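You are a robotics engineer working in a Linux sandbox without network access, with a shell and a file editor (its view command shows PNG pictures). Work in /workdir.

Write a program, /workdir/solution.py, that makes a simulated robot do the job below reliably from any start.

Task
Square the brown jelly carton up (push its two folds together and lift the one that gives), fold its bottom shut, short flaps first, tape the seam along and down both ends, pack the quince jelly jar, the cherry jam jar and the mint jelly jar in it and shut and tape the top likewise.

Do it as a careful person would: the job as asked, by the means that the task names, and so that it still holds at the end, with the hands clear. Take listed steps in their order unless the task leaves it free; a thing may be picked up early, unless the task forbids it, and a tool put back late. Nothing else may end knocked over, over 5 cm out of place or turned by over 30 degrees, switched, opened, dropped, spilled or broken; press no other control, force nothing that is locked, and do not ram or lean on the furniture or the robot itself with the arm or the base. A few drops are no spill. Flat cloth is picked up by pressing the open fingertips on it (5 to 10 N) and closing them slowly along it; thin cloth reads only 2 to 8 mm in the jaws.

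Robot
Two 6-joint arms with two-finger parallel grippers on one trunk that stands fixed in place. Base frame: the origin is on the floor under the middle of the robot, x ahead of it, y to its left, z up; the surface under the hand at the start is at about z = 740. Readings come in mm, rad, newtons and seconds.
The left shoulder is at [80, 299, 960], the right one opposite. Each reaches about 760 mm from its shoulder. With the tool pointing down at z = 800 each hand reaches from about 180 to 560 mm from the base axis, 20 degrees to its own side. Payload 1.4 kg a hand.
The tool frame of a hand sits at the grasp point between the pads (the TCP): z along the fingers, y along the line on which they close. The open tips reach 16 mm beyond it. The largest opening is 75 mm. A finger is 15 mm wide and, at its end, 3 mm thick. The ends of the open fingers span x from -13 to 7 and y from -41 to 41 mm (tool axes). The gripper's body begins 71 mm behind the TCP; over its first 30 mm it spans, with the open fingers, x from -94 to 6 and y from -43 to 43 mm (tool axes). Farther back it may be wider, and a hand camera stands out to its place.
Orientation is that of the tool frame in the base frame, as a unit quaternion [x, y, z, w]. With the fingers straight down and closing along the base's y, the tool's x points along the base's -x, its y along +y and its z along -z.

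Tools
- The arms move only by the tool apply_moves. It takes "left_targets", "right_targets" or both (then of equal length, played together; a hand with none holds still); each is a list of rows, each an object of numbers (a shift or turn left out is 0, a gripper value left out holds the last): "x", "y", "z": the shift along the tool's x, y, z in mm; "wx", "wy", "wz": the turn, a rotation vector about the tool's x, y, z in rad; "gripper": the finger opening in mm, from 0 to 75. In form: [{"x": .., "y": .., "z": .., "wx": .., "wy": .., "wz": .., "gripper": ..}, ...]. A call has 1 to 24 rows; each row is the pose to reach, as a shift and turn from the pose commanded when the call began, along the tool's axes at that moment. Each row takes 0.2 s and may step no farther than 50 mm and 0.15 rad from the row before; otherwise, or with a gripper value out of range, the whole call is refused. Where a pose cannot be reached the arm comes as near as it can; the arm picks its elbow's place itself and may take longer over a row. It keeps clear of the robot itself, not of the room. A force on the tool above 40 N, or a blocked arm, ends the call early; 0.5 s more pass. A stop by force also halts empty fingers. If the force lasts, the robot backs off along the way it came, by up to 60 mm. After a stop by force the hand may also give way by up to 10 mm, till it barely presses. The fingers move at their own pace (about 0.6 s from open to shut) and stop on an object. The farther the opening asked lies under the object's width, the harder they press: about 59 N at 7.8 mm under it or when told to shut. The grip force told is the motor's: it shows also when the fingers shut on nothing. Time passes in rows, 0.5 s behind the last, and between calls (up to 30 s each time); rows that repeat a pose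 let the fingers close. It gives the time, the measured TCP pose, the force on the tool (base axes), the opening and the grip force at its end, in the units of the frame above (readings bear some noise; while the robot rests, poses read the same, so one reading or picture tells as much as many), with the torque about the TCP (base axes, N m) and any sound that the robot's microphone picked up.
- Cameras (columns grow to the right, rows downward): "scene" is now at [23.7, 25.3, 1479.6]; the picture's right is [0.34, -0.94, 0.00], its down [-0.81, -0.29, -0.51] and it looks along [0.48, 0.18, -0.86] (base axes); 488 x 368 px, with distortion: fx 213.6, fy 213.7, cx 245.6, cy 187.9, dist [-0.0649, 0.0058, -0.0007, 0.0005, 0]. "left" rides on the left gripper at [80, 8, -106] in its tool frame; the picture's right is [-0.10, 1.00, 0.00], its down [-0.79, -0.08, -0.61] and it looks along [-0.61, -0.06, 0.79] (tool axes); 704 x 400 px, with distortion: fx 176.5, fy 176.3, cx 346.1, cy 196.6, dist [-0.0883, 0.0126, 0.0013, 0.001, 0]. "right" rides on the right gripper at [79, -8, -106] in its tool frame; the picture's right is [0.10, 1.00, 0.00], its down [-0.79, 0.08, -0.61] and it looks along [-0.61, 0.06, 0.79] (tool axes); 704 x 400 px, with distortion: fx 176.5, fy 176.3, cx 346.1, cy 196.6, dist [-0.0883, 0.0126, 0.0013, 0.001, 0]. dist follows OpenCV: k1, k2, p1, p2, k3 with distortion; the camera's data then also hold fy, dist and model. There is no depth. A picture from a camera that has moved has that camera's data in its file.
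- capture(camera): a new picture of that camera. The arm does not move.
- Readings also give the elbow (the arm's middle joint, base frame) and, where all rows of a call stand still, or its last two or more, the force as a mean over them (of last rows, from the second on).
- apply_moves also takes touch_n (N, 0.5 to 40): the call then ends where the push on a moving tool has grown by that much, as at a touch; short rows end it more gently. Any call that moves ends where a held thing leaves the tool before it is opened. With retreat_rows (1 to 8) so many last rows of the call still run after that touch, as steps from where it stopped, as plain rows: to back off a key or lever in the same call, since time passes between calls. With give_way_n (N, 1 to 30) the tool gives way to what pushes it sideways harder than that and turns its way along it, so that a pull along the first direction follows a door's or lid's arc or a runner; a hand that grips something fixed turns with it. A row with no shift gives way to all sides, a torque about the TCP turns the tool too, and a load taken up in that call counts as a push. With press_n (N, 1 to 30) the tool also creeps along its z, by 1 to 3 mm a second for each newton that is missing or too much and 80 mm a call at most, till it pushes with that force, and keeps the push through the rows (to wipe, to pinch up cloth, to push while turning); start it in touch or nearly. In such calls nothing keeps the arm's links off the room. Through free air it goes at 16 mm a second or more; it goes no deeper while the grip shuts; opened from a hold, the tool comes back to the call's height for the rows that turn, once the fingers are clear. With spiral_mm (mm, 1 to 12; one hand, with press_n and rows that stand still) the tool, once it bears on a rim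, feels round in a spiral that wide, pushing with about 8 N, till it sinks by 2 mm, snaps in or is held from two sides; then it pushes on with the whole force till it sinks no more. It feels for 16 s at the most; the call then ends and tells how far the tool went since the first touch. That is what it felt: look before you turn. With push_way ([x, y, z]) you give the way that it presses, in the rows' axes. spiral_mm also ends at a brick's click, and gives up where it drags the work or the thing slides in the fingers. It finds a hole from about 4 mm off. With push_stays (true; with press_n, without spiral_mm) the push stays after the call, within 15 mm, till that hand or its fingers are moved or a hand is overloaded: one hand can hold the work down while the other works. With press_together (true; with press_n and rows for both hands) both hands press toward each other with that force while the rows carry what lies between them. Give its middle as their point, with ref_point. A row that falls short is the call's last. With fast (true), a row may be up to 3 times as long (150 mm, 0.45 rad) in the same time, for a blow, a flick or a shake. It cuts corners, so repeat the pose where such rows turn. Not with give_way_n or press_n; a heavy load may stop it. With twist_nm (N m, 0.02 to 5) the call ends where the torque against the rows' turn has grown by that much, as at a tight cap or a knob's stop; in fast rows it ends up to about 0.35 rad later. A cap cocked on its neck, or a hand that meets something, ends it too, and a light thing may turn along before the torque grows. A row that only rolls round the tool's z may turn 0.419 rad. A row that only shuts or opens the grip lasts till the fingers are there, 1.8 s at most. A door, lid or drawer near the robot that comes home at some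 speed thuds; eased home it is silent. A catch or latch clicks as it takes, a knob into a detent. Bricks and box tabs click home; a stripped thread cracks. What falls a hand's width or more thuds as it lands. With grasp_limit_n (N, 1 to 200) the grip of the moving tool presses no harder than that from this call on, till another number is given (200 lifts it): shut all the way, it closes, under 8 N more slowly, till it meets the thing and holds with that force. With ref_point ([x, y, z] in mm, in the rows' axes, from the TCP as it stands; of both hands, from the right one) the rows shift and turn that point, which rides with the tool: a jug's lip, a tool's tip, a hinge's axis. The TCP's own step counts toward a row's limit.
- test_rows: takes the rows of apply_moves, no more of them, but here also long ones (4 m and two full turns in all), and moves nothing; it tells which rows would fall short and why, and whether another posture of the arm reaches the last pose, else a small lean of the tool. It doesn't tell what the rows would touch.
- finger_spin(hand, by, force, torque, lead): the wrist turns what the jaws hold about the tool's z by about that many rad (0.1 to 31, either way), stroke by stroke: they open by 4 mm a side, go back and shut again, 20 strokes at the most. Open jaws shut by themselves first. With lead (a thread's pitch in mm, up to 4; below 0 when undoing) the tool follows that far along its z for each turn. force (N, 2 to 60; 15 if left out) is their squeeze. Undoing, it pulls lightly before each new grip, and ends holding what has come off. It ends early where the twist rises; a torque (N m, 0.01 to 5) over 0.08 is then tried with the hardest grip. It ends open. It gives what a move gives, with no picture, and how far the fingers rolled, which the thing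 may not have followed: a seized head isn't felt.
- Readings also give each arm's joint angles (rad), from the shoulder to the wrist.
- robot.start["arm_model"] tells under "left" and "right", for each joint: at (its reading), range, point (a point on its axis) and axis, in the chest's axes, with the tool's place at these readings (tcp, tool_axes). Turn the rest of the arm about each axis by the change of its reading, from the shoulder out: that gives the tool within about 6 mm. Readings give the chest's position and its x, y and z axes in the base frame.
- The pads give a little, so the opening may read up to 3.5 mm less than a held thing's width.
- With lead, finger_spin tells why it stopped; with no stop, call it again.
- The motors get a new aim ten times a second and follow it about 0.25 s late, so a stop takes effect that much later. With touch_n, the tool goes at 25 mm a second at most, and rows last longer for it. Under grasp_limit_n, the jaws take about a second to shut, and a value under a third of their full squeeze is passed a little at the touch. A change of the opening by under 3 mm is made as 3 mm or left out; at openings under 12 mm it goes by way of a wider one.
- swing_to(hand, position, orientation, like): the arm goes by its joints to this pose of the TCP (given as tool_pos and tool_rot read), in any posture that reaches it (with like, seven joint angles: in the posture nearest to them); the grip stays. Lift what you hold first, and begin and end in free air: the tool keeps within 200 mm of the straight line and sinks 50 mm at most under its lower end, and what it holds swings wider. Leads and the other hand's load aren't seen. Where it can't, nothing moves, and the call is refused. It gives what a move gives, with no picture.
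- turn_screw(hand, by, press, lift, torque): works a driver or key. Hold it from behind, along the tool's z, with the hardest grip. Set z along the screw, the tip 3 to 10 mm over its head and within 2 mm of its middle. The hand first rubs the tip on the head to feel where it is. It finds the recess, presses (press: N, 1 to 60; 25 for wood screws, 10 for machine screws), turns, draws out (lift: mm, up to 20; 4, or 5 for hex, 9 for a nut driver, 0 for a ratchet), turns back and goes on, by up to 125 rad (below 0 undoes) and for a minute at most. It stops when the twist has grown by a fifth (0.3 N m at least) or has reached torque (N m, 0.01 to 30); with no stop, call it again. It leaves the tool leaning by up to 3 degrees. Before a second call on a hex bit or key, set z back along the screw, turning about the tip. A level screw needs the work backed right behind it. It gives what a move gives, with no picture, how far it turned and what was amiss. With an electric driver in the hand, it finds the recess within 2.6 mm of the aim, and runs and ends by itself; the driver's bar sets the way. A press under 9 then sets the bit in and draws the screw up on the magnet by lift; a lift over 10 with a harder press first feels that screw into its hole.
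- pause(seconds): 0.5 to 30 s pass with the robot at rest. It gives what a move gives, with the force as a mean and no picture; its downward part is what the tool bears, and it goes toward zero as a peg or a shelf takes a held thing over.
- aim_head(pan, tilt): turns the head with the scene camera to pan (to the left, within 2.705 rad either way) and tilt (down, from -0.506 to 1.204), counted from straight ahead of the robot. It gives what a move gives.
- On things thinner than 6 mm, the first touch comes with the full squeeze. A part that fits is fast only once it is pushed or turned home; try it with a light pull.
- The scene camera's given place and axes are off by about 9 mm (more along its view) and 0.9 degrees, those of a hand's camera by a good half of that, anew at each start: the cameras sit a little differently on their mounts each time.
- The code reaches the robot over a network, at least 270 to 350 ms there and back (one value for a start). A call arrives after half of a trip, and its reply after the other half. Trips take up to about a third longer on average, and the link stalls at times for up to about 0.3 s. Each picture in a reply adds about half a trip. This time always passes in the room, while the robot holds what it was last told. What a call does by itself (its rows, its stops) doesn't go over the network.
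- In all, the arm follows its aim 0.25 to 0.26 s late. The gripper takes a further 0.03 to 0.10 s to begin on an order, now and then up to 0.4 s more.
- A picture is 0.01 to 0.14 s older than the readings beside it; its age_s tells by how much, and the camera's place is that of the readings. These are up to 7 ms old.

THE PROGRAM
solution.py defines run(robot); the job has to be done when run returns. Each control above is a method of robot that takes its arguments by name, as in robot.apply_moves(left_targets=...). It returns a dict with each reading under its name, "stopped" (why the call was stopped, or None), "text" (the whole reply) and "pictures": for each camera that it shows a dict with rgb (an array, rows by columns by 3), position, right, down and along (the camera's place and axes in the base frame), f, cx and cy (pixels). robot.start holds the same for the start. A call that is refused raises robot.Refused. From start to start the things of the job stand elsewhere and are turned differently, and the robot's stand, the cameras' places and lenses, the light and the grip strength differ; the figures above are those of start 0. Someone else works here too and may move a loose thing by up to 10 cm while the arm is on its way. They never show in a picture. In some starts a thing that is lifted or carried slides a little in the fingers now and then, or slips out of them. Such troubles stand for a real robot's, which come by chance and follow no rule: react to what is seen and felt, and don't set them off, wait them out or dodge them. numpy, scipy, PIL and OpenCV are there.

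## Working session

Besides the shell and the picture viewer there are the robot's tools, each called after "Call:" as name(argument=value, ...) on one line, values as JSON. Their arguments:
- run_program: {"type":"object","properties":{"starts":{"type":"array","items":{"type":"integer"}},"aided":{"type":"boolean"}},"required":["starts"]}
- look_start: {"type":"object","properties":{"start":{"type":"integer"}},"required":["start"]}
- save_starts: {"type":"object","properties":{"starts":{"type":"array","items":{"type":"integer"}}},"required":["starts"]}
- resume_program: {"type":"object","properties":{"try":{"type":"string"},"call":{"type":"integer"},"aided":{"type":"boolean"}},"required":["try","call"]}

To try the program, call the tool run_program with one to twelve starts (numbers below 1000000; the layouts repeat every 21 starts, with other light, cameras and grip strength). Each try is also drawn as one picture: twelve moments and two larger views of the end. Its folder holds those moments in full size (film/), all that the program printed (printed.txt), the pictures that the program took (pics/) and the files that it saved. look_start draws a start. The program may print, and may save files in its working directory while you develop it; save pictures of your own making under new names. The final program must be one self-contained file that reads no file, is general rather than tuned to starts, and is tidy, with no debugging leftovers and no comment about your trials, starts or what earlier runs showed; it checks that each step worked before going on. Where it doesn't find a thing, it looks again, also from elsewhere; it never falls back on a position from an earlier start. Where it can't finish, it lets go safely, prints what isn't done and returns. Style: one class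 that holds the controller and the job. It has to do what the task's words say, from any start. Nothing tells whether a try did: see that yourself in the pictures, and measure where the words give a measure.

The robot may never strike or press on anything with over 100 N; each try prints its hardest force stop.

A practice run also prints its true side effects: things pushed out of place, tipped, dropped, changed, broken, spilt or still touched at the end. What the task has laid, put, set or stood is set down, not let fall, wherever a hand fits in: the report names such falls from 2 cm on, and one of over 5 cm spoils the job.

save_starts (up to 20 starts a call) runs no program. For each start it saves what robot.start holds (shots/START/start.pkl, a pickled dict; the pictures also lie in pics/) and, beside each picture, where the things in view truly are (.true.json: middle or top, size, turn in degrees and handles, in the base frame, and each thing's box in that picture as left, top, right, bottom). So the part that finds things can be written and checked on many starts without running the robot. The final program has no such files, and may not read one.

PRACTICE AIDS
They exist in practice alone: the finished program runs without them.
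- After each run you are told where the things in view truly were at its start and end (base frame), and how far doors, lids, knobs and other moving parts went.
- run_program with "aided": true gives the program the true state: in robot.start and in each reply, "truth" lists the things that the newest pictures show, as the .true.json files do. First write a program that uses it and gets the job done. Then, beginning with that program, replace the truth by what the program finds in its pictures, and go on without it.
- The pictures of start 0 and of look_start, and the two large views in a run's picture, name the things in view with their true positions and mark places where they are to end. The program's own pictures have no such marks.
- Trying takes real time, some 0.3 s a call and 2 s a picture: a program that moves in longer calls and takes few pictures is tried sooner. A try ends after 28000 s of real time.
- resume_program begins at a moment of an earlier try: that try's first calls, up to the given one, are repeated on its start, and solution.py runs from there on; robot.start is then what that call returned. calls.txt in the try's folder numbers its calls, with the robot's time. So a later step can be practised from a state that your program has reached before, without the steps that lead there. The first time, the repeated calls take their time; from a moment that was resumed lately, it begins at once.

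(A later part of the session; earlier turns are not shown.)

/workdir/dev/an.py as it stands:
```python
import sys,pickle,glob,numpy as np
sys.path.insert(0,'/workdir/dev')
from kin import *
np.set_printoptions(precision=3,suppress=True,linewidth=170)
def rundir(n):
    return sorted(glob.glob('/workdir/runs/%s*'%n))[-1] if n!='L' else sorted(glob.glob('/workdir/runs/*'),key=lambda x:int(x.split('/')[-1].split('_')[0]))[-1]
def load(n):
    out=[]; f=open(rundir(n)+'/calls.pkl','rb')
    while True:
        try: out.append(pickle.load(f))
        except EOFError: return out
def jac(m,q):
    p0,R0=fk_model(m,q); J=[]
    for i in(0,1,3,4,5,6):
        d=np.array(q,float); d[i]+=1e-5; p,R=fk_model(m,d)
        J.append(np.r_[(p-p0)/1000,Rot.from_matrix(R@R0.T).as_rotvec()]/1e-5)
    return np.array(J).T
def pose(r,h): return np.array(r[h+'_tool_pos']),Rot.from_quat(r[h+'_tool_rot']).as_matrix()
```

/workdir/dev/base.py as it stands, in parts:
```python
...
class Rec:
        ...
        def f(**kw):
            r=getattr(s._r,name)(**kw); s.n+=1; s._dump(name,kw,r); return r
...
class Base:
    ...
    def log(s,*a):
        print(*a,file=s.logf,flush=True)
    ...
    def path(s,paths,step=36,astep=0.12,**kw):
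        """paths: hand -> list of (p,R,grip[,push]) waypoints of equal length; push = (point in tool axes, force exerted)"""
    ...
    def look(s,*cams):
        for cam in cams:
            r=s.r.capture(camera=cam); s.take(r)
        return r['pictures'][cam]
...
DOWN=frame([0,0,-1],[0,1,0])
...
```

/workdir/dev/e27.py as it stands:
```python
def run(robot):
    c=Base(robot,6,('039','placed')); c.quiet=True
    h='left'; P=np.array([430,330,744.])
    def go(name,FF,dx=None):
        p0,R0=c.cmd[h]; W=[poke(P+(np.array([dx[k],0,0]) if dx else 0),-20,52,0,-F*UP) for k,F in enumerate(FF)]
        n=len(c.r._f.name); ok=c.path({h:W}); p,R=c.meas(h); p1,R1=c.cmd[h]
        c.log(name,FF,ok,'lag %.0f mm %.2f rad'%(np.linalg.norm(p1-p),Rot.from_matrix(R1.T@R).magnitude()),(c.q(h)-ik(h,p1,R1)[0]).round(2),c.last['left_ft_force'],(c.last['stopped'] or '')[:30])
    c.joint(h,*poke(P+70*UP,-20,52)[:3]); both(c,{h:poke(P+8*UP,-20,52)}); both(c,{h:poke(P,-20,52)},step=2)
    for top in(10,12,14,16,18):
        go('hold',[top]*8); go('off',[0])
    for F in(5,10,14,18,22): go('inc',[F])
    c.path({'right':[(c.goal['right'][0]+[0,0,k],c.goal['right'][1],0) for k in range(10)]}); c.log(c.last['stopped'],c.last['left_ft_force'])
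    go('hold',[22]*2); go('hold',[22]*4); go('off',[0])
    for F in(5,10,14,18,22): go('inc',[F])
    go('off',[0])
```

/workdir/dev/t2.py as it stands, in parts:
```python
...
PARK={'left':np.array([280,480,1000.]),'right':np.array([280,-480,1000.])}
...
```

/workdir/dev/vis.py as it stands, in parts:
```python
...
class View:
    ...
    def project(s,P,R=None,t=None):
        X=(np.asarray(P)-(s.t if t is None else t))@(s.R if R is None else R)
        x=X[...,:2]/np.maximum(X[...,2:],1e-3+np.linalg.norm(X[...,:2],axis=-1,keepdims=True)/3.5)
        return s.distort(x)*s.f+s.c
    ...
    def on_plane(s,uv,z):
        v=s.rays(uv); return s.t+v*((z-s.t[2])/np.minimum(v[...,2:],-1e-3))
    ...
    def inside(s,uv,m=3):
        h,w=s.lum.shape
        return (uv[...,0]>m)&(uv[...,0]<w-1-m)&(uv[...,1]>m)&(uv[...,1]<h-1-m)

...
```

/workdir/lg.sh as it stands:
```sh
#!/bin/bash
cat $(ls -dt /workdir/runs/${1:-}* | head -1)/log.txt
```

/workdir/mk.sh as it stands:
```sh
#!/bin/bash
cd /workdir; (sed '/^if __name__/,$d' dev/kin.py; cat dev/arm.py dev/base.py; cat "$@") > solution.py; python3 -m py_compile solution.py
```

View /workdir/tmp/m.png

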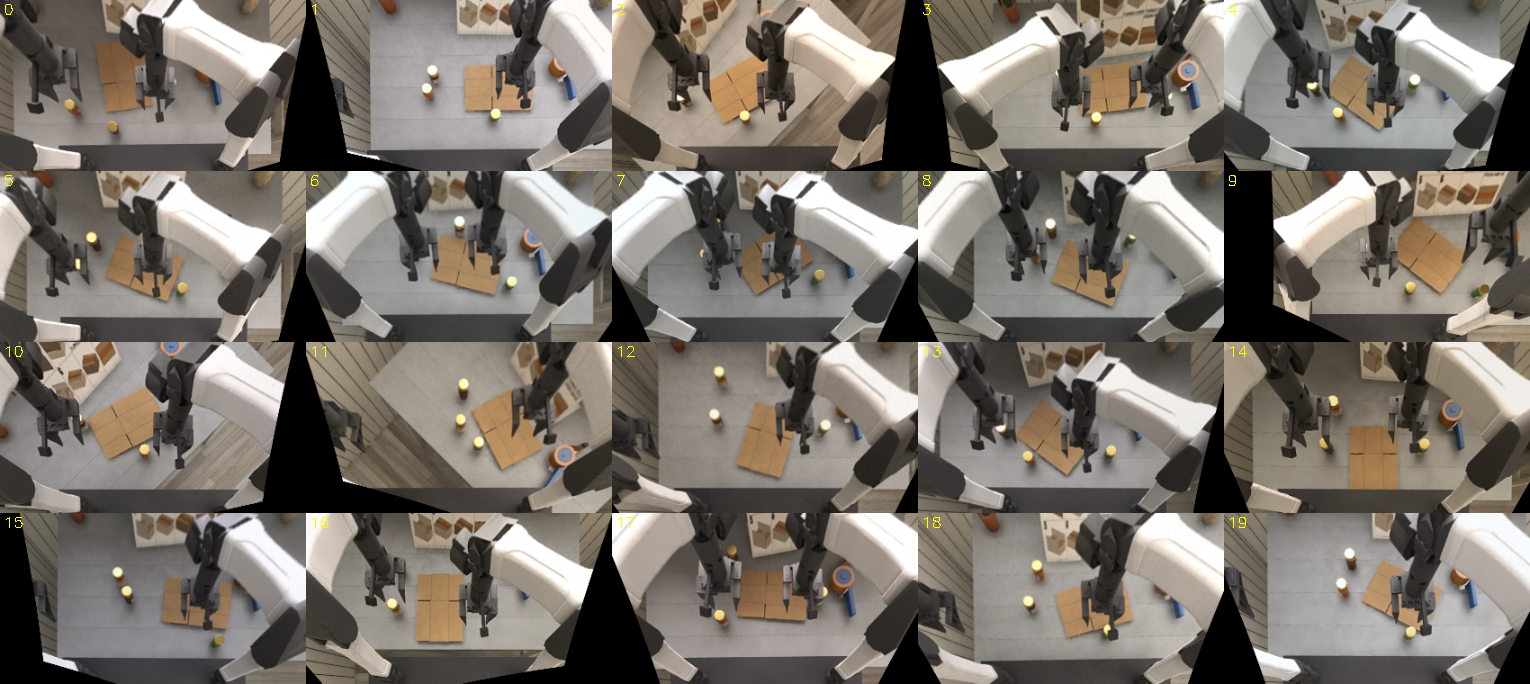

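```bash
cd /workdir; cat > dev/e34.py <<'E'
def run(robot):
    c=Base(robot); c.quiet=True
    c.path({h:[(PARK[h],DOWN,None)] for h in PARK})
    for pan in(0.7,-0.7,0):
        c.r.aim_head(pan=pan,tilt=1.0); c.look('scene'); c.log([(k,v['centre'],v['yaw'],v.get('handles')) for k,v in c.truth.items() if 'gun' in k or 'leaf' in k])
E
./mk.sh dev/tr.py dev/t2.py dev/e34.py
```

```text
(no output)
```

Call:
run_program(starts=[2,10,20], aided=true)

```text
start 2: the program ran to its end; ended at 11 s after 7 calls; force stops 0; side effects: none; picture: runs/062_start2/film.png
truly, at the start (base frame, mm): quince jelly jar middle [328.0, 112.0, 776.0], turned 173.0 degrees; brown jelly carton inside top [431.0, 179.0, 818.0], turned -62.0 degrees; cherry jam jar middle [430.0, 440.0, 776.0], turned 23.0 degrees; mint jelly jar middle [641.0, -50.0, 776.0], turned -101.0 degrees; brown jelly carton left bottom flap middle [379.0, 192.0, 748.0], turned to 0.0 degrees (shut 90.0, open 0.0); brown jelly carton back bottom flap middle [462.0, 26.0, 751.0], turned to 0.0 degrees (shut 90.0, open 0.0); brown jelly carton front bottom flap middle [392.0, 159.0, 742.0], turned to 0.0 degrees (shut 90.0, open 0.0); brown jelly carton left wall middle [455.0, 231.0, 748.0], turned to 2.0 degrees (shut 90.0, open 0.0); brown jelly carton left top flap middle [530.0, 270.0, 748.0], turned to 0.0 degrees (shut 90.0, open 0.0); brown jelly carton back wall middle [540.0, 67.0, 751.0], turned to 178.0 degrees (shut 90.0, open 0.0); brown jelly carton back top flap middle [619.0, 108.0, 751.0], turned to 0.0 degrees (shut 90.0, open 0.0)
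truly, at the end (base frame, mm): quince jelly jar middle [328.0, 112.0, 776.0], turned 173.0 degrees; brown jelly carton inside top [431.0, 179.0, 818.0], turned -62.0 degrees; cherry jam jar middle [430.0, 440.0, 776.0], turned 23.0 degrees; mint jelly jar middle [641.0, -50.0, 776.0], turned -101.0 degrees; brown jelly carton left wall middle [455.0, 231.0, 748.0], turned to 2.0 degrees (shut 90.0, open 0.0); brown jelly carton left bottom flap middle [379.0, 192.0, 748.0], turned to 0.0 degrees (shut 90.0, open 0.0); brown jelly carton left top flap middle [530.0, 270.0, 748.0], turned to 0.0 degrees (shut 90.0, open 0.0); brown jelly carton front bottom flap middle [392.0, 159.0, 742.0], turned to 0.0 degrees (shut 90.0, open 0.0)
truly, parts that move: brown jelly carton left bottom flap turns from 90 (shut) to 0 (open) degrees: 0 at the start, 0 to 0 on the way, 0 at the end; brown jelly carton back bottom flap turns from 90 (shut) to 0 (open) degrees: 0 at the start, 0 to 0 on the way, 0 at the end; brown jelly carton front bottom flap turns from 90 (shut) to 0 (open) degrees: 0 at the start, 0 to 0 on the way, 0 at the end; brown jelly carton left wall turns from 90 (shut) to 0 (open) degrees: 2 at the start, 2 to 2 on the way, 2 at the end; brown jelly carton left top flap turns from 90 (shut) to 0 (open) degrees: 0 at the start, 0 to 0 on the way, 0 at the end; brown jelly carton back wall turns from 90 (shut) to 0 (open) degrees: 178 at the start, 178 to 178 on the way, 178 at the end; brown jelly carton back top flap turns from 90 (shut) to 0 (open) degrees: 0 at the start, 0 to 0 on the way, 0 at the end; brown jelly carton front top flap turns from 90 (shut) to 0 (open) degrees: 0 at the start, 0 to 0 on the way, 0 at the end

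start 10: the program ran to its end; ended at 10 s after 7 calls; force stops 0; side effects: none; picture: runs/062_start10/film.png
truly, at the start (base frame, mm): quince jelly jar middle [367.0, 50.0, 776.0], turned 95.0 degrees; brown jelly carton inside top [463.0, 188.0, 818.0], turned -62.0 degrees; cherry jam jar middle [517.0, 378.0, 776.0], turned -54.0 degrees; mint jelly jar middle [451.0, -70.0, 776.0], turned 66.0 degrees; brown jelly carton left bottom flap middle [411.0, 200.0, 748.0], turned to 0.0 degrees (shut 90.0, open 0.0); brown jelly carton left wall middle [486.0, 239.0, 748.0], turned to 2.0 degrees (shut 90.0, open 0.0); brown jelly carton front bottom flap middle [424.0, 167.0, 742.0], turned to 0.0 degrees (shut 90.0, open 0.0); brown jelly carton back bottom flap middle [494.0, 34.0, 751.0], turned to 0.0 degrees (shut 90.0, open 0.0); brown jelly carton left top flap middle [561.0, 279.0, 748.0], turned to 0.0 degrees (shut 90.0, open 0.0); brown jelly carton back wall middle [572.0, 76.0, 751.0], turned to 178.0 degrees (shut 90.0, open 0.0)
truly, at the end (base frame, mm): quince jelly jar middle [367.0, 50.0, 776.0], turned 95.0 degrees; brown jelly carton inside top [463.0, 188.0, 818.0], turned -62.0 degrees; cherry jam jar middle [517.0, 378.0, 776.0], turned -54.0 degrees; mint jelly jar middle [451.0, -70.0, 776.0], turned 66.0 degrees; brown jelly carton left bottom flap middle [411.0, 200.0, 748.0], turned to 0.0 degrees (shut 90.0, open 0.0); brown jelly carton left wall middle [486.0, 239.0, 748.0], turned to 2.0 degrees (shut 90.0, open 0.0); brown jelly carton left top flap middle [561.0, 279.0, 748.0], turned to 0.0 degrees (shut 90.0, open 0.0); brown jelly carton front bottom flap middle [424.0, 167.0, 742.0], turned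 to 0.0 degrees (shut 90.0, open 0.0); cactus middle [488.0, 813.0, 820.0], turned -45.0 degrees
truly, parts that move: brown jelly carton left bottom flap turns from 90 (shut) to 0 (open) degrees: 0 at the start, 0 to 0 on the way, 0 at the end; brown jelly carton left wall turns from 90 (shut) to 0 (open) degrees: 2 at the start, 2 to 2 on the way, 2 at the end; brown jelly carton front bottom flap turns from 90 (shut) to 0 (open) degrees: 0 at the start, 0 to 0 on the way, 0 at the end; brown jelly carton back bottom flap turns from 90 (shut) to 0 (open) degrees: 0 at the start, 0 to 0 on the way, 0 at the end; brown jelly carton left top flap turns from 90 (shut) to 0 (open) degrees: 0 at the start, 0 to 0 on the way, 0 at the end; brown jelly carton back wall turns from 90 (shut) to 0 (open) degrees: 178 at the start, 178 to 178 on the way, 178 at the end

start 20: the program ran to its end; ended at 11 s after 7 calls; force stops 0; side effects: none; picture: runs/062_start20/film.png
truly, at the start (base frame, mm): quince jelly jar middle [413.0, 246.0, 776.0], turned 89.0 degrees; brown jelly carton inside top [442.0, 114.0, 818.0], turned -139.0 degrees; cherry jam jar middle [569.0, 252.0, 776.0], turned 93.0 degrees; mint jelly jar middle [303.0, -209.0, 776.0], turned 171.0 degrees; brown jelly carton back wall middle [359.0, -18.0, 751.0], turned to 178.0 degrees (shut 90.0, open 0.0); brown jelly carton back top flap middle [417.0, -85.0, 751.0], turned to 0.0 degrees (shut 90.0, open 0.0); brown jelly carton right bottom flap middle [277.0, 22.0, 744.0], turned to -0.0 degrees (shut 90.0, open 0.0); brown jelly carton back bottom flap middle [300.0, 48.0, 751.0], turned to 0.0 degrees (shut 90.0, open 0.0); brown jelly carton front bottom flap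 middle [413.0, 147.0, 742.0], turned to 0.0 degrees (shut 90.0, open 0.0); brown jelly carton left wall middle [498.0, 104.0, 748.0], turned to 2.0 degrees (shut 90.0, open 0.0); brown jelly carton left top flap middle [554.0, 40.0, 748.0], turned to 0.0 degrees (shut 90.0, open 0.0); brown jelly carton left bottom flap middle [442.0, 167.0, 748.0], turned to 0.0 degrees (shut 90.0, open 0.0)
truly, at the end (base frame, mm): quince jelly jar middle [413.0, 246.0, 776.0], turned 89.0 degrees; brown jelly carton inside top [442.0, 114.0, 818.0], turned -139.0 degrees; cherry jam jar middle [569.0, 252.0, 776.0], turned 93.0 degrees; mint jelly jar middle [303.0, -209.0, 776.0], turned 171.0 degrees; blue tape gun middle [539.0, -406.0, 769.0], turned 10.0 degrees; brown jelly carton left bottom flap middle [442.0, 167.0, 748.0], turned to 0.0 degrees (shut 90.0, open 0.0); brown jelly carton front bottom flap middle [413.0, 147.0, 742.0], turned to 0.0 degrees (shut 90.0, open 0.0)
truly, parts that move: brown jelly carton back wall turns from 90 (shut) to 0 (open) degrees: 178 at the start, 178 to 178 on the way, 178 at the end; brown jelly carton back top flap turns from 90 (shut) to 0 (open) degrees: 0 at the start, 0 to 0 on the way, 0 at the end; brown jelly carton right bottom flap turns from 90 (shut) to 0 (open) degrees: -0 at the start, -0 to -0 on the way, -0 at the end; brown jelly carton back bottom flap turns from 90 (shut) to 0 (open) degrees: 0 at the start, 0 to 0 on the way, 0 at the end; brown jelly carton front bottom flap turns from 90 (shut) to 0 (open) degrees: 0 at the start, 0 to 0 on the way, 0 at the end; brown jelly carton left wall turns from 90 (shut) to 0 (open) degrees: 2 at the start, 2 to 2 on the way, 2 at the end; brown jelly carton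 left top flap turns from 90 (shut) to 0 (open) degrees: 0 at the start, 0 to 0 on the way, 0 at the end; brown jelly carton left bottom flap turns from 90 (shut) to 0 (open) degrees: 0 at the start, 0 to 0 on the way, 0 at the end
```

```bash
cd /workdir; tail -qn1 runs/062*/log.txt; python3 - <<'E'
import cv2,glob,numpy as np
cv2.imwrite('tmp/m.png',np.vstack([np.hstack([cv2.imread(f) for f in sorted(glob.glob(d+'/pics/*scene*.png'))[1:]]) for d in sorted(glob.glob('runs/062*'))]))
E
```

```text
[]
[]
[('blue tape gun', [539.0, -406.0, 769.0], 10.0, [[450.0, -439.0, 769.0]])]
```

View /workdir/tmp/m.png

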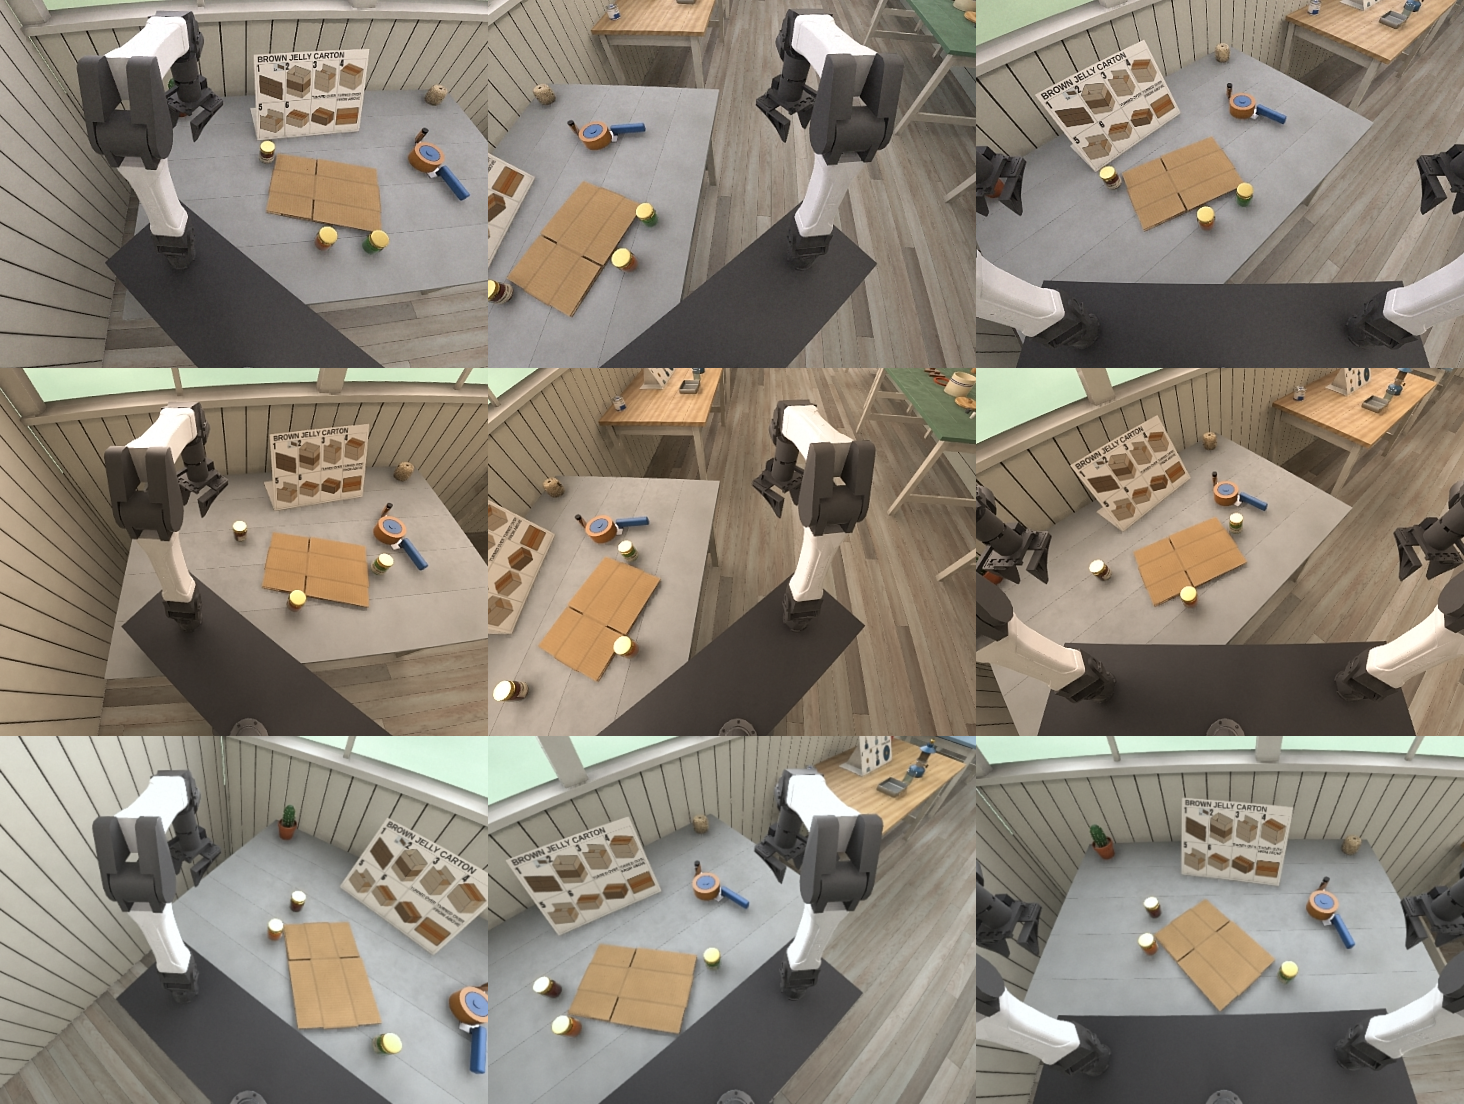

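```bash
cd /workdir; python3 - <<'E'
import sys; sys.path.insert(0,'dev')
from an import *
exec(open('dev/vis.py').read())
P={'062_start10':dict(hub=(1243,103,798),h0=(1257,111,780),h1=(1286,119,780),roller=(1230,87,790),c=(1372,121,740),e=(1228,283,740),l0=(1091,169,740),l1=(1181,119,740)),
'062_start2':dict(hub=(1226,490,798),h0=(1239,498,780),h1=(1267,507,780),roller=(1217,474,790),c=(1352,508,740),e=(1205,641,740),l0=(1116,530,740),l1=(1190,487,740)),
'062_start20':dict(hub=(1324,901,798),h0=(1336,918,780),h1=(1351,947,780),roller=(1326,879,790),c=(1430,1013,740),l0=(1183,877,740),l1=(1281,885,740),bl=(1086,843,740),br=(1371,839,740),fl=(1014,1012,740))}
for k,(run,D) in enumerate(P.items()):
    v=View(load(run)[-1][2]['pictures']['scene'])
    print(run,{n:v.on_plane(np.array([u-976,w-368*k]),z)[:2].round().tolist() for n,(u,w,z) in D.items()})
E
```

```text
062_start10 {'hub': [895.0, -90.0], 'h0': [866.0, -150.0], 'h1': [817.0, -266.0], 'roller': [1017.0, -38.0], 'c': [858.0, -667.0], 'e': [182.0, -18.0], 'l0': [591.0, 497.0], 'l1': [861.0, 176.0]}
062_start2 {'hub': [796.0, -18.0], 'h0': [768.0, -72.0], 'h1': [717.0, -184.0], 'roller': [910.0, 21.0], 'c': [755.0, -569.0], 'e': [199.0, 51.0], 'l0': [630.0, 428.0], 'l1': [882.0, 146.0]}
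062_start20 {'hub': [569.0, -378.0], 'h0': [506.0, -414.0], 'h1': [388.0, -435.0], 'roller': [687.0, -417.0], 'c': [174.0, -654.0], 'l0': [744.0, 165.0], 'l1': [699.0, -247.0], 'bl': [979.0, 669.0], 'br': [1013.0, -750.0], 'fl': [175.0, 655.0]}
```

```bash
cd /workdir; (./lg.sh 010 | head -30; echo; ./lg.sh 016 | head -12; echo;  ./lg.sh 024 | head -12; echo; ./lg.sh 030 | grep -v "^      F" | head -20; echo; ./lg.sh 054; cat dev/e27.py | head -30) | sed 's/array//g; s/  */ /g; s/\. / /g' | cut -c1-150; ./v.py 061 2 1 '*right' '*left'
```

```text
#40 l [408 189 751] err [ 0 -2 1] [-1 0 0] F [ 3 11 1] [ 0 10 1] g 0.0
#40 r [ 408 -207 756] err [-2 4 0] [1 0 0] F [ 2 -10 -1] [ 0 -9 -1] g 0.0
#41 l [408 189 751] err [ 1 -3 1] [-1 0 0] F [-2 11 3] [ 0 12 0] g 0.0
#41 r [ 408 -207 768] err [-2 3 -2] [1 0 0] F [ 2 -11 -2] [ 0 -11 -2] g 0.0
 [('left wall', 2.0, [409.0, 102.0, 750.0]), ('back wall', 178.0, [409.0, -83.0, 757.0])]
#42 l [408 189 751] err [ 1 -3 2] [-1 0 0] F [ 6 14 -1] [ 1 15 0] g 0.0
#42 r [ 408 -207 768] err [-2 4 -1] [1 0 0] F [ 1 -12 -1] [ 0 -14 -2] g 0.0
 [('left wall', 2.0, [409.0, 102.0, 750.0]), ('back wall', 178.0, [409.0, -83.0, 758.0])]
#43 l [408 189 751] err [ 1 -5 2] [-1 0 0] F [ 1 17 1] [ 1 18 -1] g 0.0
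#43 r [ 408 -207 768] err [-2 5 1] [1 0 1] F [ 2 -17 -2] [ 0 -18 -2] g 0.0
 [('left wall', 5.7, [409.0, 102.0, 753.0]), ('back wall', 174.3, [410.0, -83.0, 761.0])]
#44 l [408 189 751] err [ 1 -2 1] [-1 0 0] F [-3 4 3] [0 5 1] g 0.0
#44 r [ 408 -202 791] err [ 0 -1 -3] [1 0 0] F [ 0 -4 -1] [ 0 -5 0] g 0.0
 [('left wall', 5.8, [410.0, 102.0, 757.0]), ('back wall', 174.2, [410.0, -82.0, 774.0])]
#45 l [408 189 751] err [1 1 1] [-1 0 0] F [-1 5 3] [0 5 2] g 0.0
#45 r [ 408 -181 839] err [ 5 -11 -3] [-1 -1 -1] F [ 0 -9 1] [ 0 -8 1] g 0.0
 [('left wall', 5.8, [411.0, 107.0, 766.0]), ('back wall', 174.2, [414.0, -73.0, 807.0])]
#48 l [408 189 751] err [2 6 0] [0 0 0] F [0 6 3] [-1 6 3] g 0.0
#48 r [ 408 -120 879] err [ 4 -4 4] [-1 0 -1] F [ 2 -5 4] [ 0 -6 0] g 0.0
 [('left wall', 58.8, [413.0, 147.0, 809.0]), ('back wall', 121.2, [414.0, -4.0, 874.0])]
#49 l [408 189 751] err [2 7 0] [0 0 1] F [0 4 2] [-1 3 3] g 0.0
#49 r [ 408 -143 868] err [ 3 -4 1] [-1 0 0] F [-2 0 1] [ 0 -1 0] g 0.0
 [('left wall', 49.2, [414.0, 137.0, 802.0]), ('back wall', 130.8, [413.0, -24.0, 860.0])]
 [('left wall', 49.0, [414.0, 136.0, 802.0]), ('back wall', 131.0, [414.0, -24.0, 860.0])]
#51 l [408 189 751] err [2 6 0] [0 0 1] F [0 4 1] [0 5 3] g 0.0
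#51 r [408 -39 878] err [ 3 8 23] [ 5 -1 1] F [-4 -2 4] [ 0 -2 6] g 0.0
 [('left wall', 97.5, [413.0, 195.0, 821.0]), ('back wall', 82.5, [414.0, 92.0, 896.0])]
#55 l [408 189 751] err [2 6 0] [0 0 1] F [4 6 0] [0 3 3] g 0.0
#55 r [408 -81 879] err [ 5 6 21] [4 0 0] F [-1 -1 5] [-1 -1 7] g 0.0
 [('left wall', 80.6, [413.0, 173.0, 820.0]), ('back wall', 99.4, [414.0, 48.0, 894.0])]

 CARTON [412 17 793.] X [-0.01 -1 -0 ] Y [ 1 -0.01 0 ] open 41.0 bb=0 bt=0 fb=0 lb=0 lt=-0 rb=-0 rt=-0
 CARTON [413 100 818.] X [-0 -1 -0.01] Y [ 1 -0 0.] open 104.4 bb=0 bt=0 fb=0 ft=0 lb=0 lt=-0 rb=-0 rt=-0
 CARTON [413 100 816.] X [-0 -1 0.] Y [ 1 -0 -0.] open 103.7 bb=0 bt=0 fb=0 ft=0 lb=0 lt=-0 rb=-0 rt=-0
 CARTON [413 135 796.] X [-0 -1 0.01] Y [ 1 -0 -0.] open 135.0 bb=0 bt=0 fb=0 ft=0 lb=0 lt=-0 rb=-0 rt=-0
[-1.88253173 -1.43906124 8.6182423 ]
 CARTON [408 50 818.] X [-0.01 -1 0 ] Y [ 1 -0.01 -0 ] open 82.7 bb=0 bt=0 fb=0 ft=0 lb=0 lt=-0 rb=-0 rt=-0
SAVE square2 call 68
 CARTON [408 51 818.] X [ 0.01 -1 -0 ] Y [1 0.01 0 ] open 88.6 bb=0 bt=0 fb=0 ft=0 lb=0 lt=-0 rb=-0 rt=-0
 CARTON [407 69 822.] X [-0.01 -1 0.04] Y [ 1 -0.01 0 ] open 76.5 bb=0 bt=0 fb=0 ft=1 lb=0 lt=-0 rb=-0 rt=-0
 CARTON [407 76 816.] X [-0.03 -1 -0 ] Y [ 1 -0.03 0 ] open 76.4 bb=0 bt=0 fb=0 ft=1 lb=0 lt=-0 rb=-0 rt=-0
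 CARTON [408 77 816.] X [-0.02 -1 -0 ] Y [ 1 -0.02 -0 ] open 76.2 bb=0 bt=0 fb=0 ft=1 lb=0 lt=-0 rb=-0 rt=-0
 CARTON [409 99 818.] X [-0.03 -1 -0 ] Y [ 1 -0.03 0 ] open 86.6 bb=0 bt=0 fb=0 ft=1 lb=0 lt=-0 rb=-0 rt=-0

 CARTON [411 50 818.] X [ 0.01 -1 -0 ] Y [1 0.01 0 ] open 88.9 bb=0 bt=0 fb=0 ft=0 lb=0 lt=-0 rb=-0 rt=-0
 CARTON [402 -8 818.] X [ 0.02 -1 0 ] Y [1 0.02 0 ] open 82.3 bb=0 bt=0 fb=0 ft=1 lb=0 lt=-0 rb=-0 rt=-0
SAVE centred call 78
LIMIT right [ 403 -167 820.] [-0.1 0.64 2.35 -0.04 0.08 -2.26] -0.22
 CARTON [401 -9 818.] X [ 0.03 -1 -0 ] Y [1 0.03 0 ] open 88.8 bb=0 bt=0 fb=0 ft=1 lb=0 lt=-0 rb=-0 rt=-0
 CARTON [387 -2 904.] X [-0 -1 -0.] Y [-0.01 0 -1 ] open 89.3 bb=0 bt=0 fb=0 ft=1 lb=0 lt=-0 rb=-0 rt=-0
 CARTON [388 -2 867.] X [ 0 -1 -0.] Y [-0.01 -0 -1 ] open 89.6 bb=0 bt=0 fb=0 ft=1 lb=0 lt=-0 rb=-0 rt=-0
LIMIT right [ 392 -159 868.] [-0.06 0.91 1.55 1.55 0.18 -1.73] -0.03
 CARTON [388 -2 866.] X [ 0 -1 -0.] Y [-0 0 -1.] open 89.5 bb=0 bt=0 fb=0 ft=1 lb=0 lt=-0 rb=-0 rt=-0
SAVE stood call 88
#90 l [388 82 966] err [ 5 11 -3] [2 0 2] F [-3 6 2] [0 5 2] g 19.6
#90 r [388 -86 966] err [ 2 -11 -3] [-2 0 -1] F [ 0 -5 1] [ 0 -5 2] g 20.3

 CARTON [388 -2 866.] X [ 0 -1 -0.] Y [-0 0 -1.] open 89.5 bb=0 bt=0 fb=0 ft=1 lb=0 lt=-0 rb=-0 rt=-0
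 CARTON [388 -2 866.] X [ 0 -1 -0.] Y [-0 0 -1.] open 89.5 bb=0 bt=0 fb=0 ft=1 lb=0 lt=-0 rb=-0 rt=-0
 CARTON [388 -2 866.] X [ 0 -1 -0.] Y [-0 0 -1.] open 89.4 bb=0 bt=0 fb=0 ft=1 lb=2 lt=-0 rb=1 rt=-0
 CARTON [388 -2 866.] X [ 0 -1 -0.] Y [-0 0 -1.] open 89.3 bb=0 bt=0 fb=0 ft=1 lb=7 lt=-0 rb=6 rt=-0
 CARTON [388 -2 866.] X [ 0 -1 -0.] Y [-0 0 -1.] open 89.3 bb=0 bt=0 fb=0 ft=1 lb=13 lt=-0 rb=12 rt=-0
 CARTON [388 -2 866.] X [ 0 -1 -0.] Y [-0 0 -1.] open 89.3 bb=0 bt=0 fb=0 ft=1 lb=21 lt=-0 rb=20 rt=-0
 CARTON [388 -2 866.] X [ 0 -1 -0.] Y [-0 0 -1.] open 89.3 bb=0 bt=0 fb=0 ft=1 lb=40 lt=-0 rb=39 rt=-0
 CARTON [388 -2 866.] X [ 0 -1 -0.] Y [-0 0 -1.] open 89.3 bb=0 bt=0 fb=0 ft=1 lb=62 lt=-0 rb=60 rt=-0
 CARTON [388 -2 866.] X [ 0 -1 -0.] Y [-0 0 -1.] open 89.2 bb=0 bt=0 fb=0 ft=1 lb=88 lt=-0 rb=89 rt=-0
drag
 CARTON [388 -2 866.] X [ 0 -1 -0.] Y [-0 0 -1.] open 89.1 bb=0 bt=0 fb=0 ft=1 lb=99 lt=-0 rb=98 rt=-0
 CARTON [388 -2 866.] X [ 0 -1 -0.] Y [-0 0 -1.] open 89.1 bb=0 bt=0 fb=0 ft=1 lb=98 lt=-0 rb=98 rt=-0
 CARTON [388 -2 866.] X [ 0 -1 -0.] Y [-0 0 -1.] open 89.1 bb=0 bt=0 fb=0 ft=1 lb=98 lt=-0 rb=98 rt=-0
 CARTON [388 -2 866.] X [ 0 -1 -0.] Y [-0 0 -1.] open 89.1 bb=0 bt=0 fb=0 ft=1 lb=101 lt=-0 rb=100 rt=-0
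 CARTON [388 -2 866.] X [ 0 -1 -0.] Y [-0 0 -1.] open 89.1 bb=0 bt=0 fb=0 ft=1 lb=101 lt=-0 rb=100 rt=-0
 CARTON [388 -2 866.] X [ 0 -1 -0.] Y [-0 0 -1.] open 89.1 bb=0 bt=0 fb=0 ft=1 lb=101 lt=-0 rb=100 rt=-0
 CARTON [388 -2 866.] X [ 0 -1 -0.] Y [-0 0 -1.] open 89.1 bb=0 bt=0 fb=0 ft=1 lb=101 lt=-0 rb=99 rt=-0
 CARTON [388 -2 866.] X [ 0 -1 -0.] Y [-0 0 -1.] open 89.1 bb=0 bt=0 fb=0 ft=1 lb=101 lt=-0 rb=99 rt=-0
 CARTON [388 -2 866.] X [ 0 -1 -0.] Y [-0 0 -1.] open 89.1 bb=0 bt=0 fb=0 ft=1 lb=141 lt=-0 rb=141 rt=-0
 CARTON [388 -2 866.] X [ 0 -1 -0.] Y [-0 0 -1.] open 89.1 bb=0 bt=0 fb=0 ft=1 lb=151 lt=-0 rb=152 rt=-0

 CARTON [432 -1 866.] X [ 1 -0 0.] Y [ 0 -0 -1.] open 87.5 bb=90 bt=0 fb=90 ft=1 lb=91 lt=-0 rt=-0
 CARTON [432 -0 866.] X [ 1 -0.01 0 ] Y [ 0 0 -1.] open 87.5 bb=90 bt=0 fb=90 ft=1 lb=91 lt=-0 rt=-0
 CARTON [420 -1 870.] X [ 0.01 0.01 -1 ] Y [-1 0.02 -0.01] open 87.5 bb=90 bt=0 fb=90 ft=1 lb=90 lt=-0 rt=-0
 CARTON [420 -1 856.] X [ 0.01 0.02 -1 ] Y [-1 0.02 -0.01] open 87.5 bb=90 bt=0 fb=90 ft=1 lb=90 lt=-0 rt=1
 CARTON [420 -0 854.] X [ 0 0.05 -1 ] Y [-1 0.03 -0 ] open 87.5 bb=90 bt=0 fb=90 ft=1 lb=90 lt=-0 rt=1
SAVE half call 211
 CARTON [420 -0 855.] X [ 0 0.04 -1 ] Y [-1 -0.02 -0 ] open 87.5 bb=90 bt=0 fb=90 ft=1 lt=-0 rt=1
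 CARTON [346 -1 810.] X [-1 0.03 -0 ] Y [-0 -0.01 1 ] open 87.5 bb=90 bt=0 fb=90 ft=1 lt=-0 rt=1
 CARTON [345 -1 793.] X [-1 0.03 0 ] Y [-0 -0.01 1 ] open 87.5 bb=90 bt=0 fb=90 ft=1 lt=-0 rt=1
 CARTON [345 -1 792.] X [-1 0.02 -0 ] Y [0 0 1.] open 87.5 bb=90 bt=0 fb=90 ft=1 lt=-0 rt=1
 CARTON [345 -2 792.] X [-1 0.02 -0 ] Y [-0 0 1.] open 87.5 bt=0 ft=1
[('quince jelly jar', [300.0, 559.0, 776.0]), ('cherry jam jar', [397.0, 558.0, 776.0]), ('mint jelly jar', [273.0, -598.0, 776.0]), ('blue tape gun',
SAVE flipped call 220
def run(robot):
 c=Base(robot,6,('039','placed')); c.quiet=True
 h='left'; P=np.([430,330,744.])
 def go(name,FF,dx=None):
 p0,R0=c.cmd[h]; W=[poke(P+(np.([dx[k],0,0]) if dx else 0),-20,52,0,-F*UP) for k,F in enumerate(FF)]
 n=len(c.r._f.name); ok=c.path({h:W}); p,R=c.meas(h); p1,R1=c.cmd[h]
 c.log(name,FF,ok,'lag %.0f mm %.2f rad'%(np.linalg.norm(p1-p),Rot.from_matrix(R1.T@R).magnitude()),(c.q(h)-ik(h,p1,R1)[0]).round(2),c.last['left_ft_f
 c.joint(h,*poke(P+70*UP,-20,52)[:3]); both(c,{h:poke(P+8*UP,-20,52)}); both(c,{h:poke(P,-20,52)},step=2)
 for top in(10,12,14,16,18):
 go('hold',[top]*8); go('off',[0])
 for F in(5,10,14,18,22): go('inc',[F])
 c.path({'right':[(c.goal['right'][0]+[0,0,k],c.goal['right'][1],0) for k in range(10)]}); c.log(c.last['stopped'],c.last['left_ft_force'])
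 go('hold',[22]*2); go('hold',[22]*4); go('off',[0])
 for F in(5,10,14,18,22): go('inc',[F])
 go('off',[0])
/workdir/runs/061_start6 1 (400, 704, 3)
```

View /workdir/tmp/m.png

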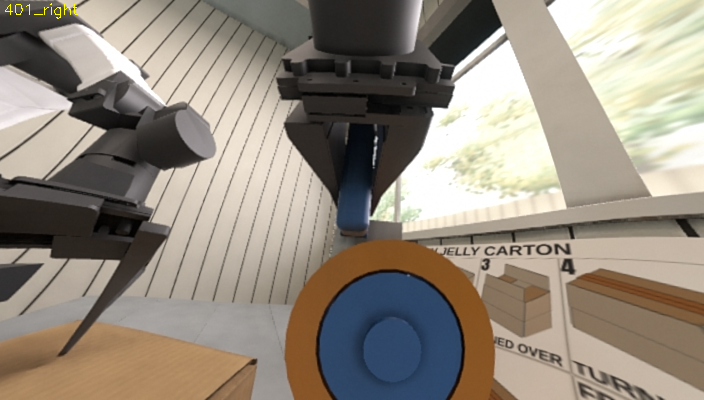

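```bash
cd /workdir; python3 - <<'E'
import sys; sys.path.insert(0,'dev')
from an import *
exec(open('dev/vis.py').read())
ims=[]
def crop(p,P,r):
    v=View(p); uv=v.project(np.array(P,float)); d=np.linalg.norm(np.array(P)-v.t); k=max(8,int(r*v.f[0]/d))
    if not v.inside(uv,k*.6): return None
    return cv2.resize(cv2.getRectSubPix(p['rgb'],(2*k,2*k),tuple(map(float,uv))),(128,128),interpolation=cv2.INTER_CUBIC)[...,::-1]
for run in('062_start10','062_start2','062_start20','006_start27'):
    C=load(run); J=[t['centre'] for t in C[0][2]['truth'] if 'jar' in t['name']]
    pics=[r['pictures']['scene'] for n,k,r in C if 'scene' in r.get('pictures',{})]
    ims+=[crop(pics[-1],j,65) for j in J]
C=load('006_start8'); J=[t['centre'] for t in C[0][2]['truth'] if 'jar' in t['name']]
H=[r['pictures'][k['camera']] for n,k,r in C if n=='capture' and k['camera']!='scene']
for j in J:
    S=sorted(H,key=lambda p:np.linalg.norm(np.array(p['position'])-j)); ims+=[x for x in (crop(p,j,85) for p in S) if x is not None][:4]
top=np.vstack([np.hstack(ims[:12]),np.hstack(ims[12:24])])
G=[]
for run in('006_start6','006_start27','006_start8'):
    for n,k,r in load(run):
        if n=='capture' and k['camera']=='right':
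            p=r['pictures']['right']; v=View(p); P=np.array([539,-406,769.]); uv=v.project(P)
            if v.inside(uv,60) and run!='006_start8': G.append((np.linalg.norm(P-v.t),p,uv))
G.sort(key=lambda x:x[0]); row=[cv2.resize(cv2.getRectSubPix(p['rgb'],(230,230),tuple(map(float,uv))),(384,384),interpolation=cv2.INTER_CUBIC)[...,::-1] for d,p,uv in G[:4]]
cv2.imwrite('tmp/m.png',np.vstack([top,np.hstack(row)]))
v=View([r for n,k,r in load('062_start20') if n=='capture'][0]['pictures']['scene']); print(v.on_plane(np.array([[135,339.],[40,368]]),0),v.on_plane(np.array([[255,83.],[170,215]]),740))
print(load('061')[-1][2]['text'][:300]); print([r['text'] for n,k,r in load('061') if 'out of reach' in r['text']][0][-900:])
E
```

```text
[[-392.73   493.269    0.   ]
 [-834.115  765.266    0.   ]] [[909.814 738.866 740.   ]
 [121.417 484.619 740.   ]]
taken
ot: [0.76, 0.54, -0.289, 0.214]
left_ft_force: [1.1, -1.5, 20.2]
left_moment: [-0.15, -0.02, 0.01]
left_grip_width: 0.0
left_finger_force: 38.7
left_joint angles: [0.347, 0.792, 0.0, 1.276, 1.044, 0.834, -1.546]
left_elbow: [254.9, 228.9, 1145.1]
right_tool_pos: [246.7, 135.3, 1116.4]
right_tool_rot: [-0.492, 0.618, 0.115, 0.602]
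right_ft_force: [-0.1, 1.1, -4.0]
right_moment: [0.16, 0.19, 0.01]
right_grip_width: 22.0
right_finger_force: 49.9
right_joint angles: [1.356, -0.005, 0.0, 1.848, 0.012, 2.051, -0.349]
right_elbow: [63.9, -282.1, 1223.9]
right hand out of reach, approached as far as the arm can: row 1 (row 1: the arm would meet the other arm; short by 37.0 mm and 0.035 rad)
right joints allow a turn about the tool's z of: [2.443, -1.571]
chest position: [-0.2, -0.1, 960.1]
chest axes: [[1.0, 0.0, 0.0002], [0.0, 1.0, 0.0001], [-0.0002, -0.0001, 1.0]]
head pan, tilt: [-0.002, 1.0]
```

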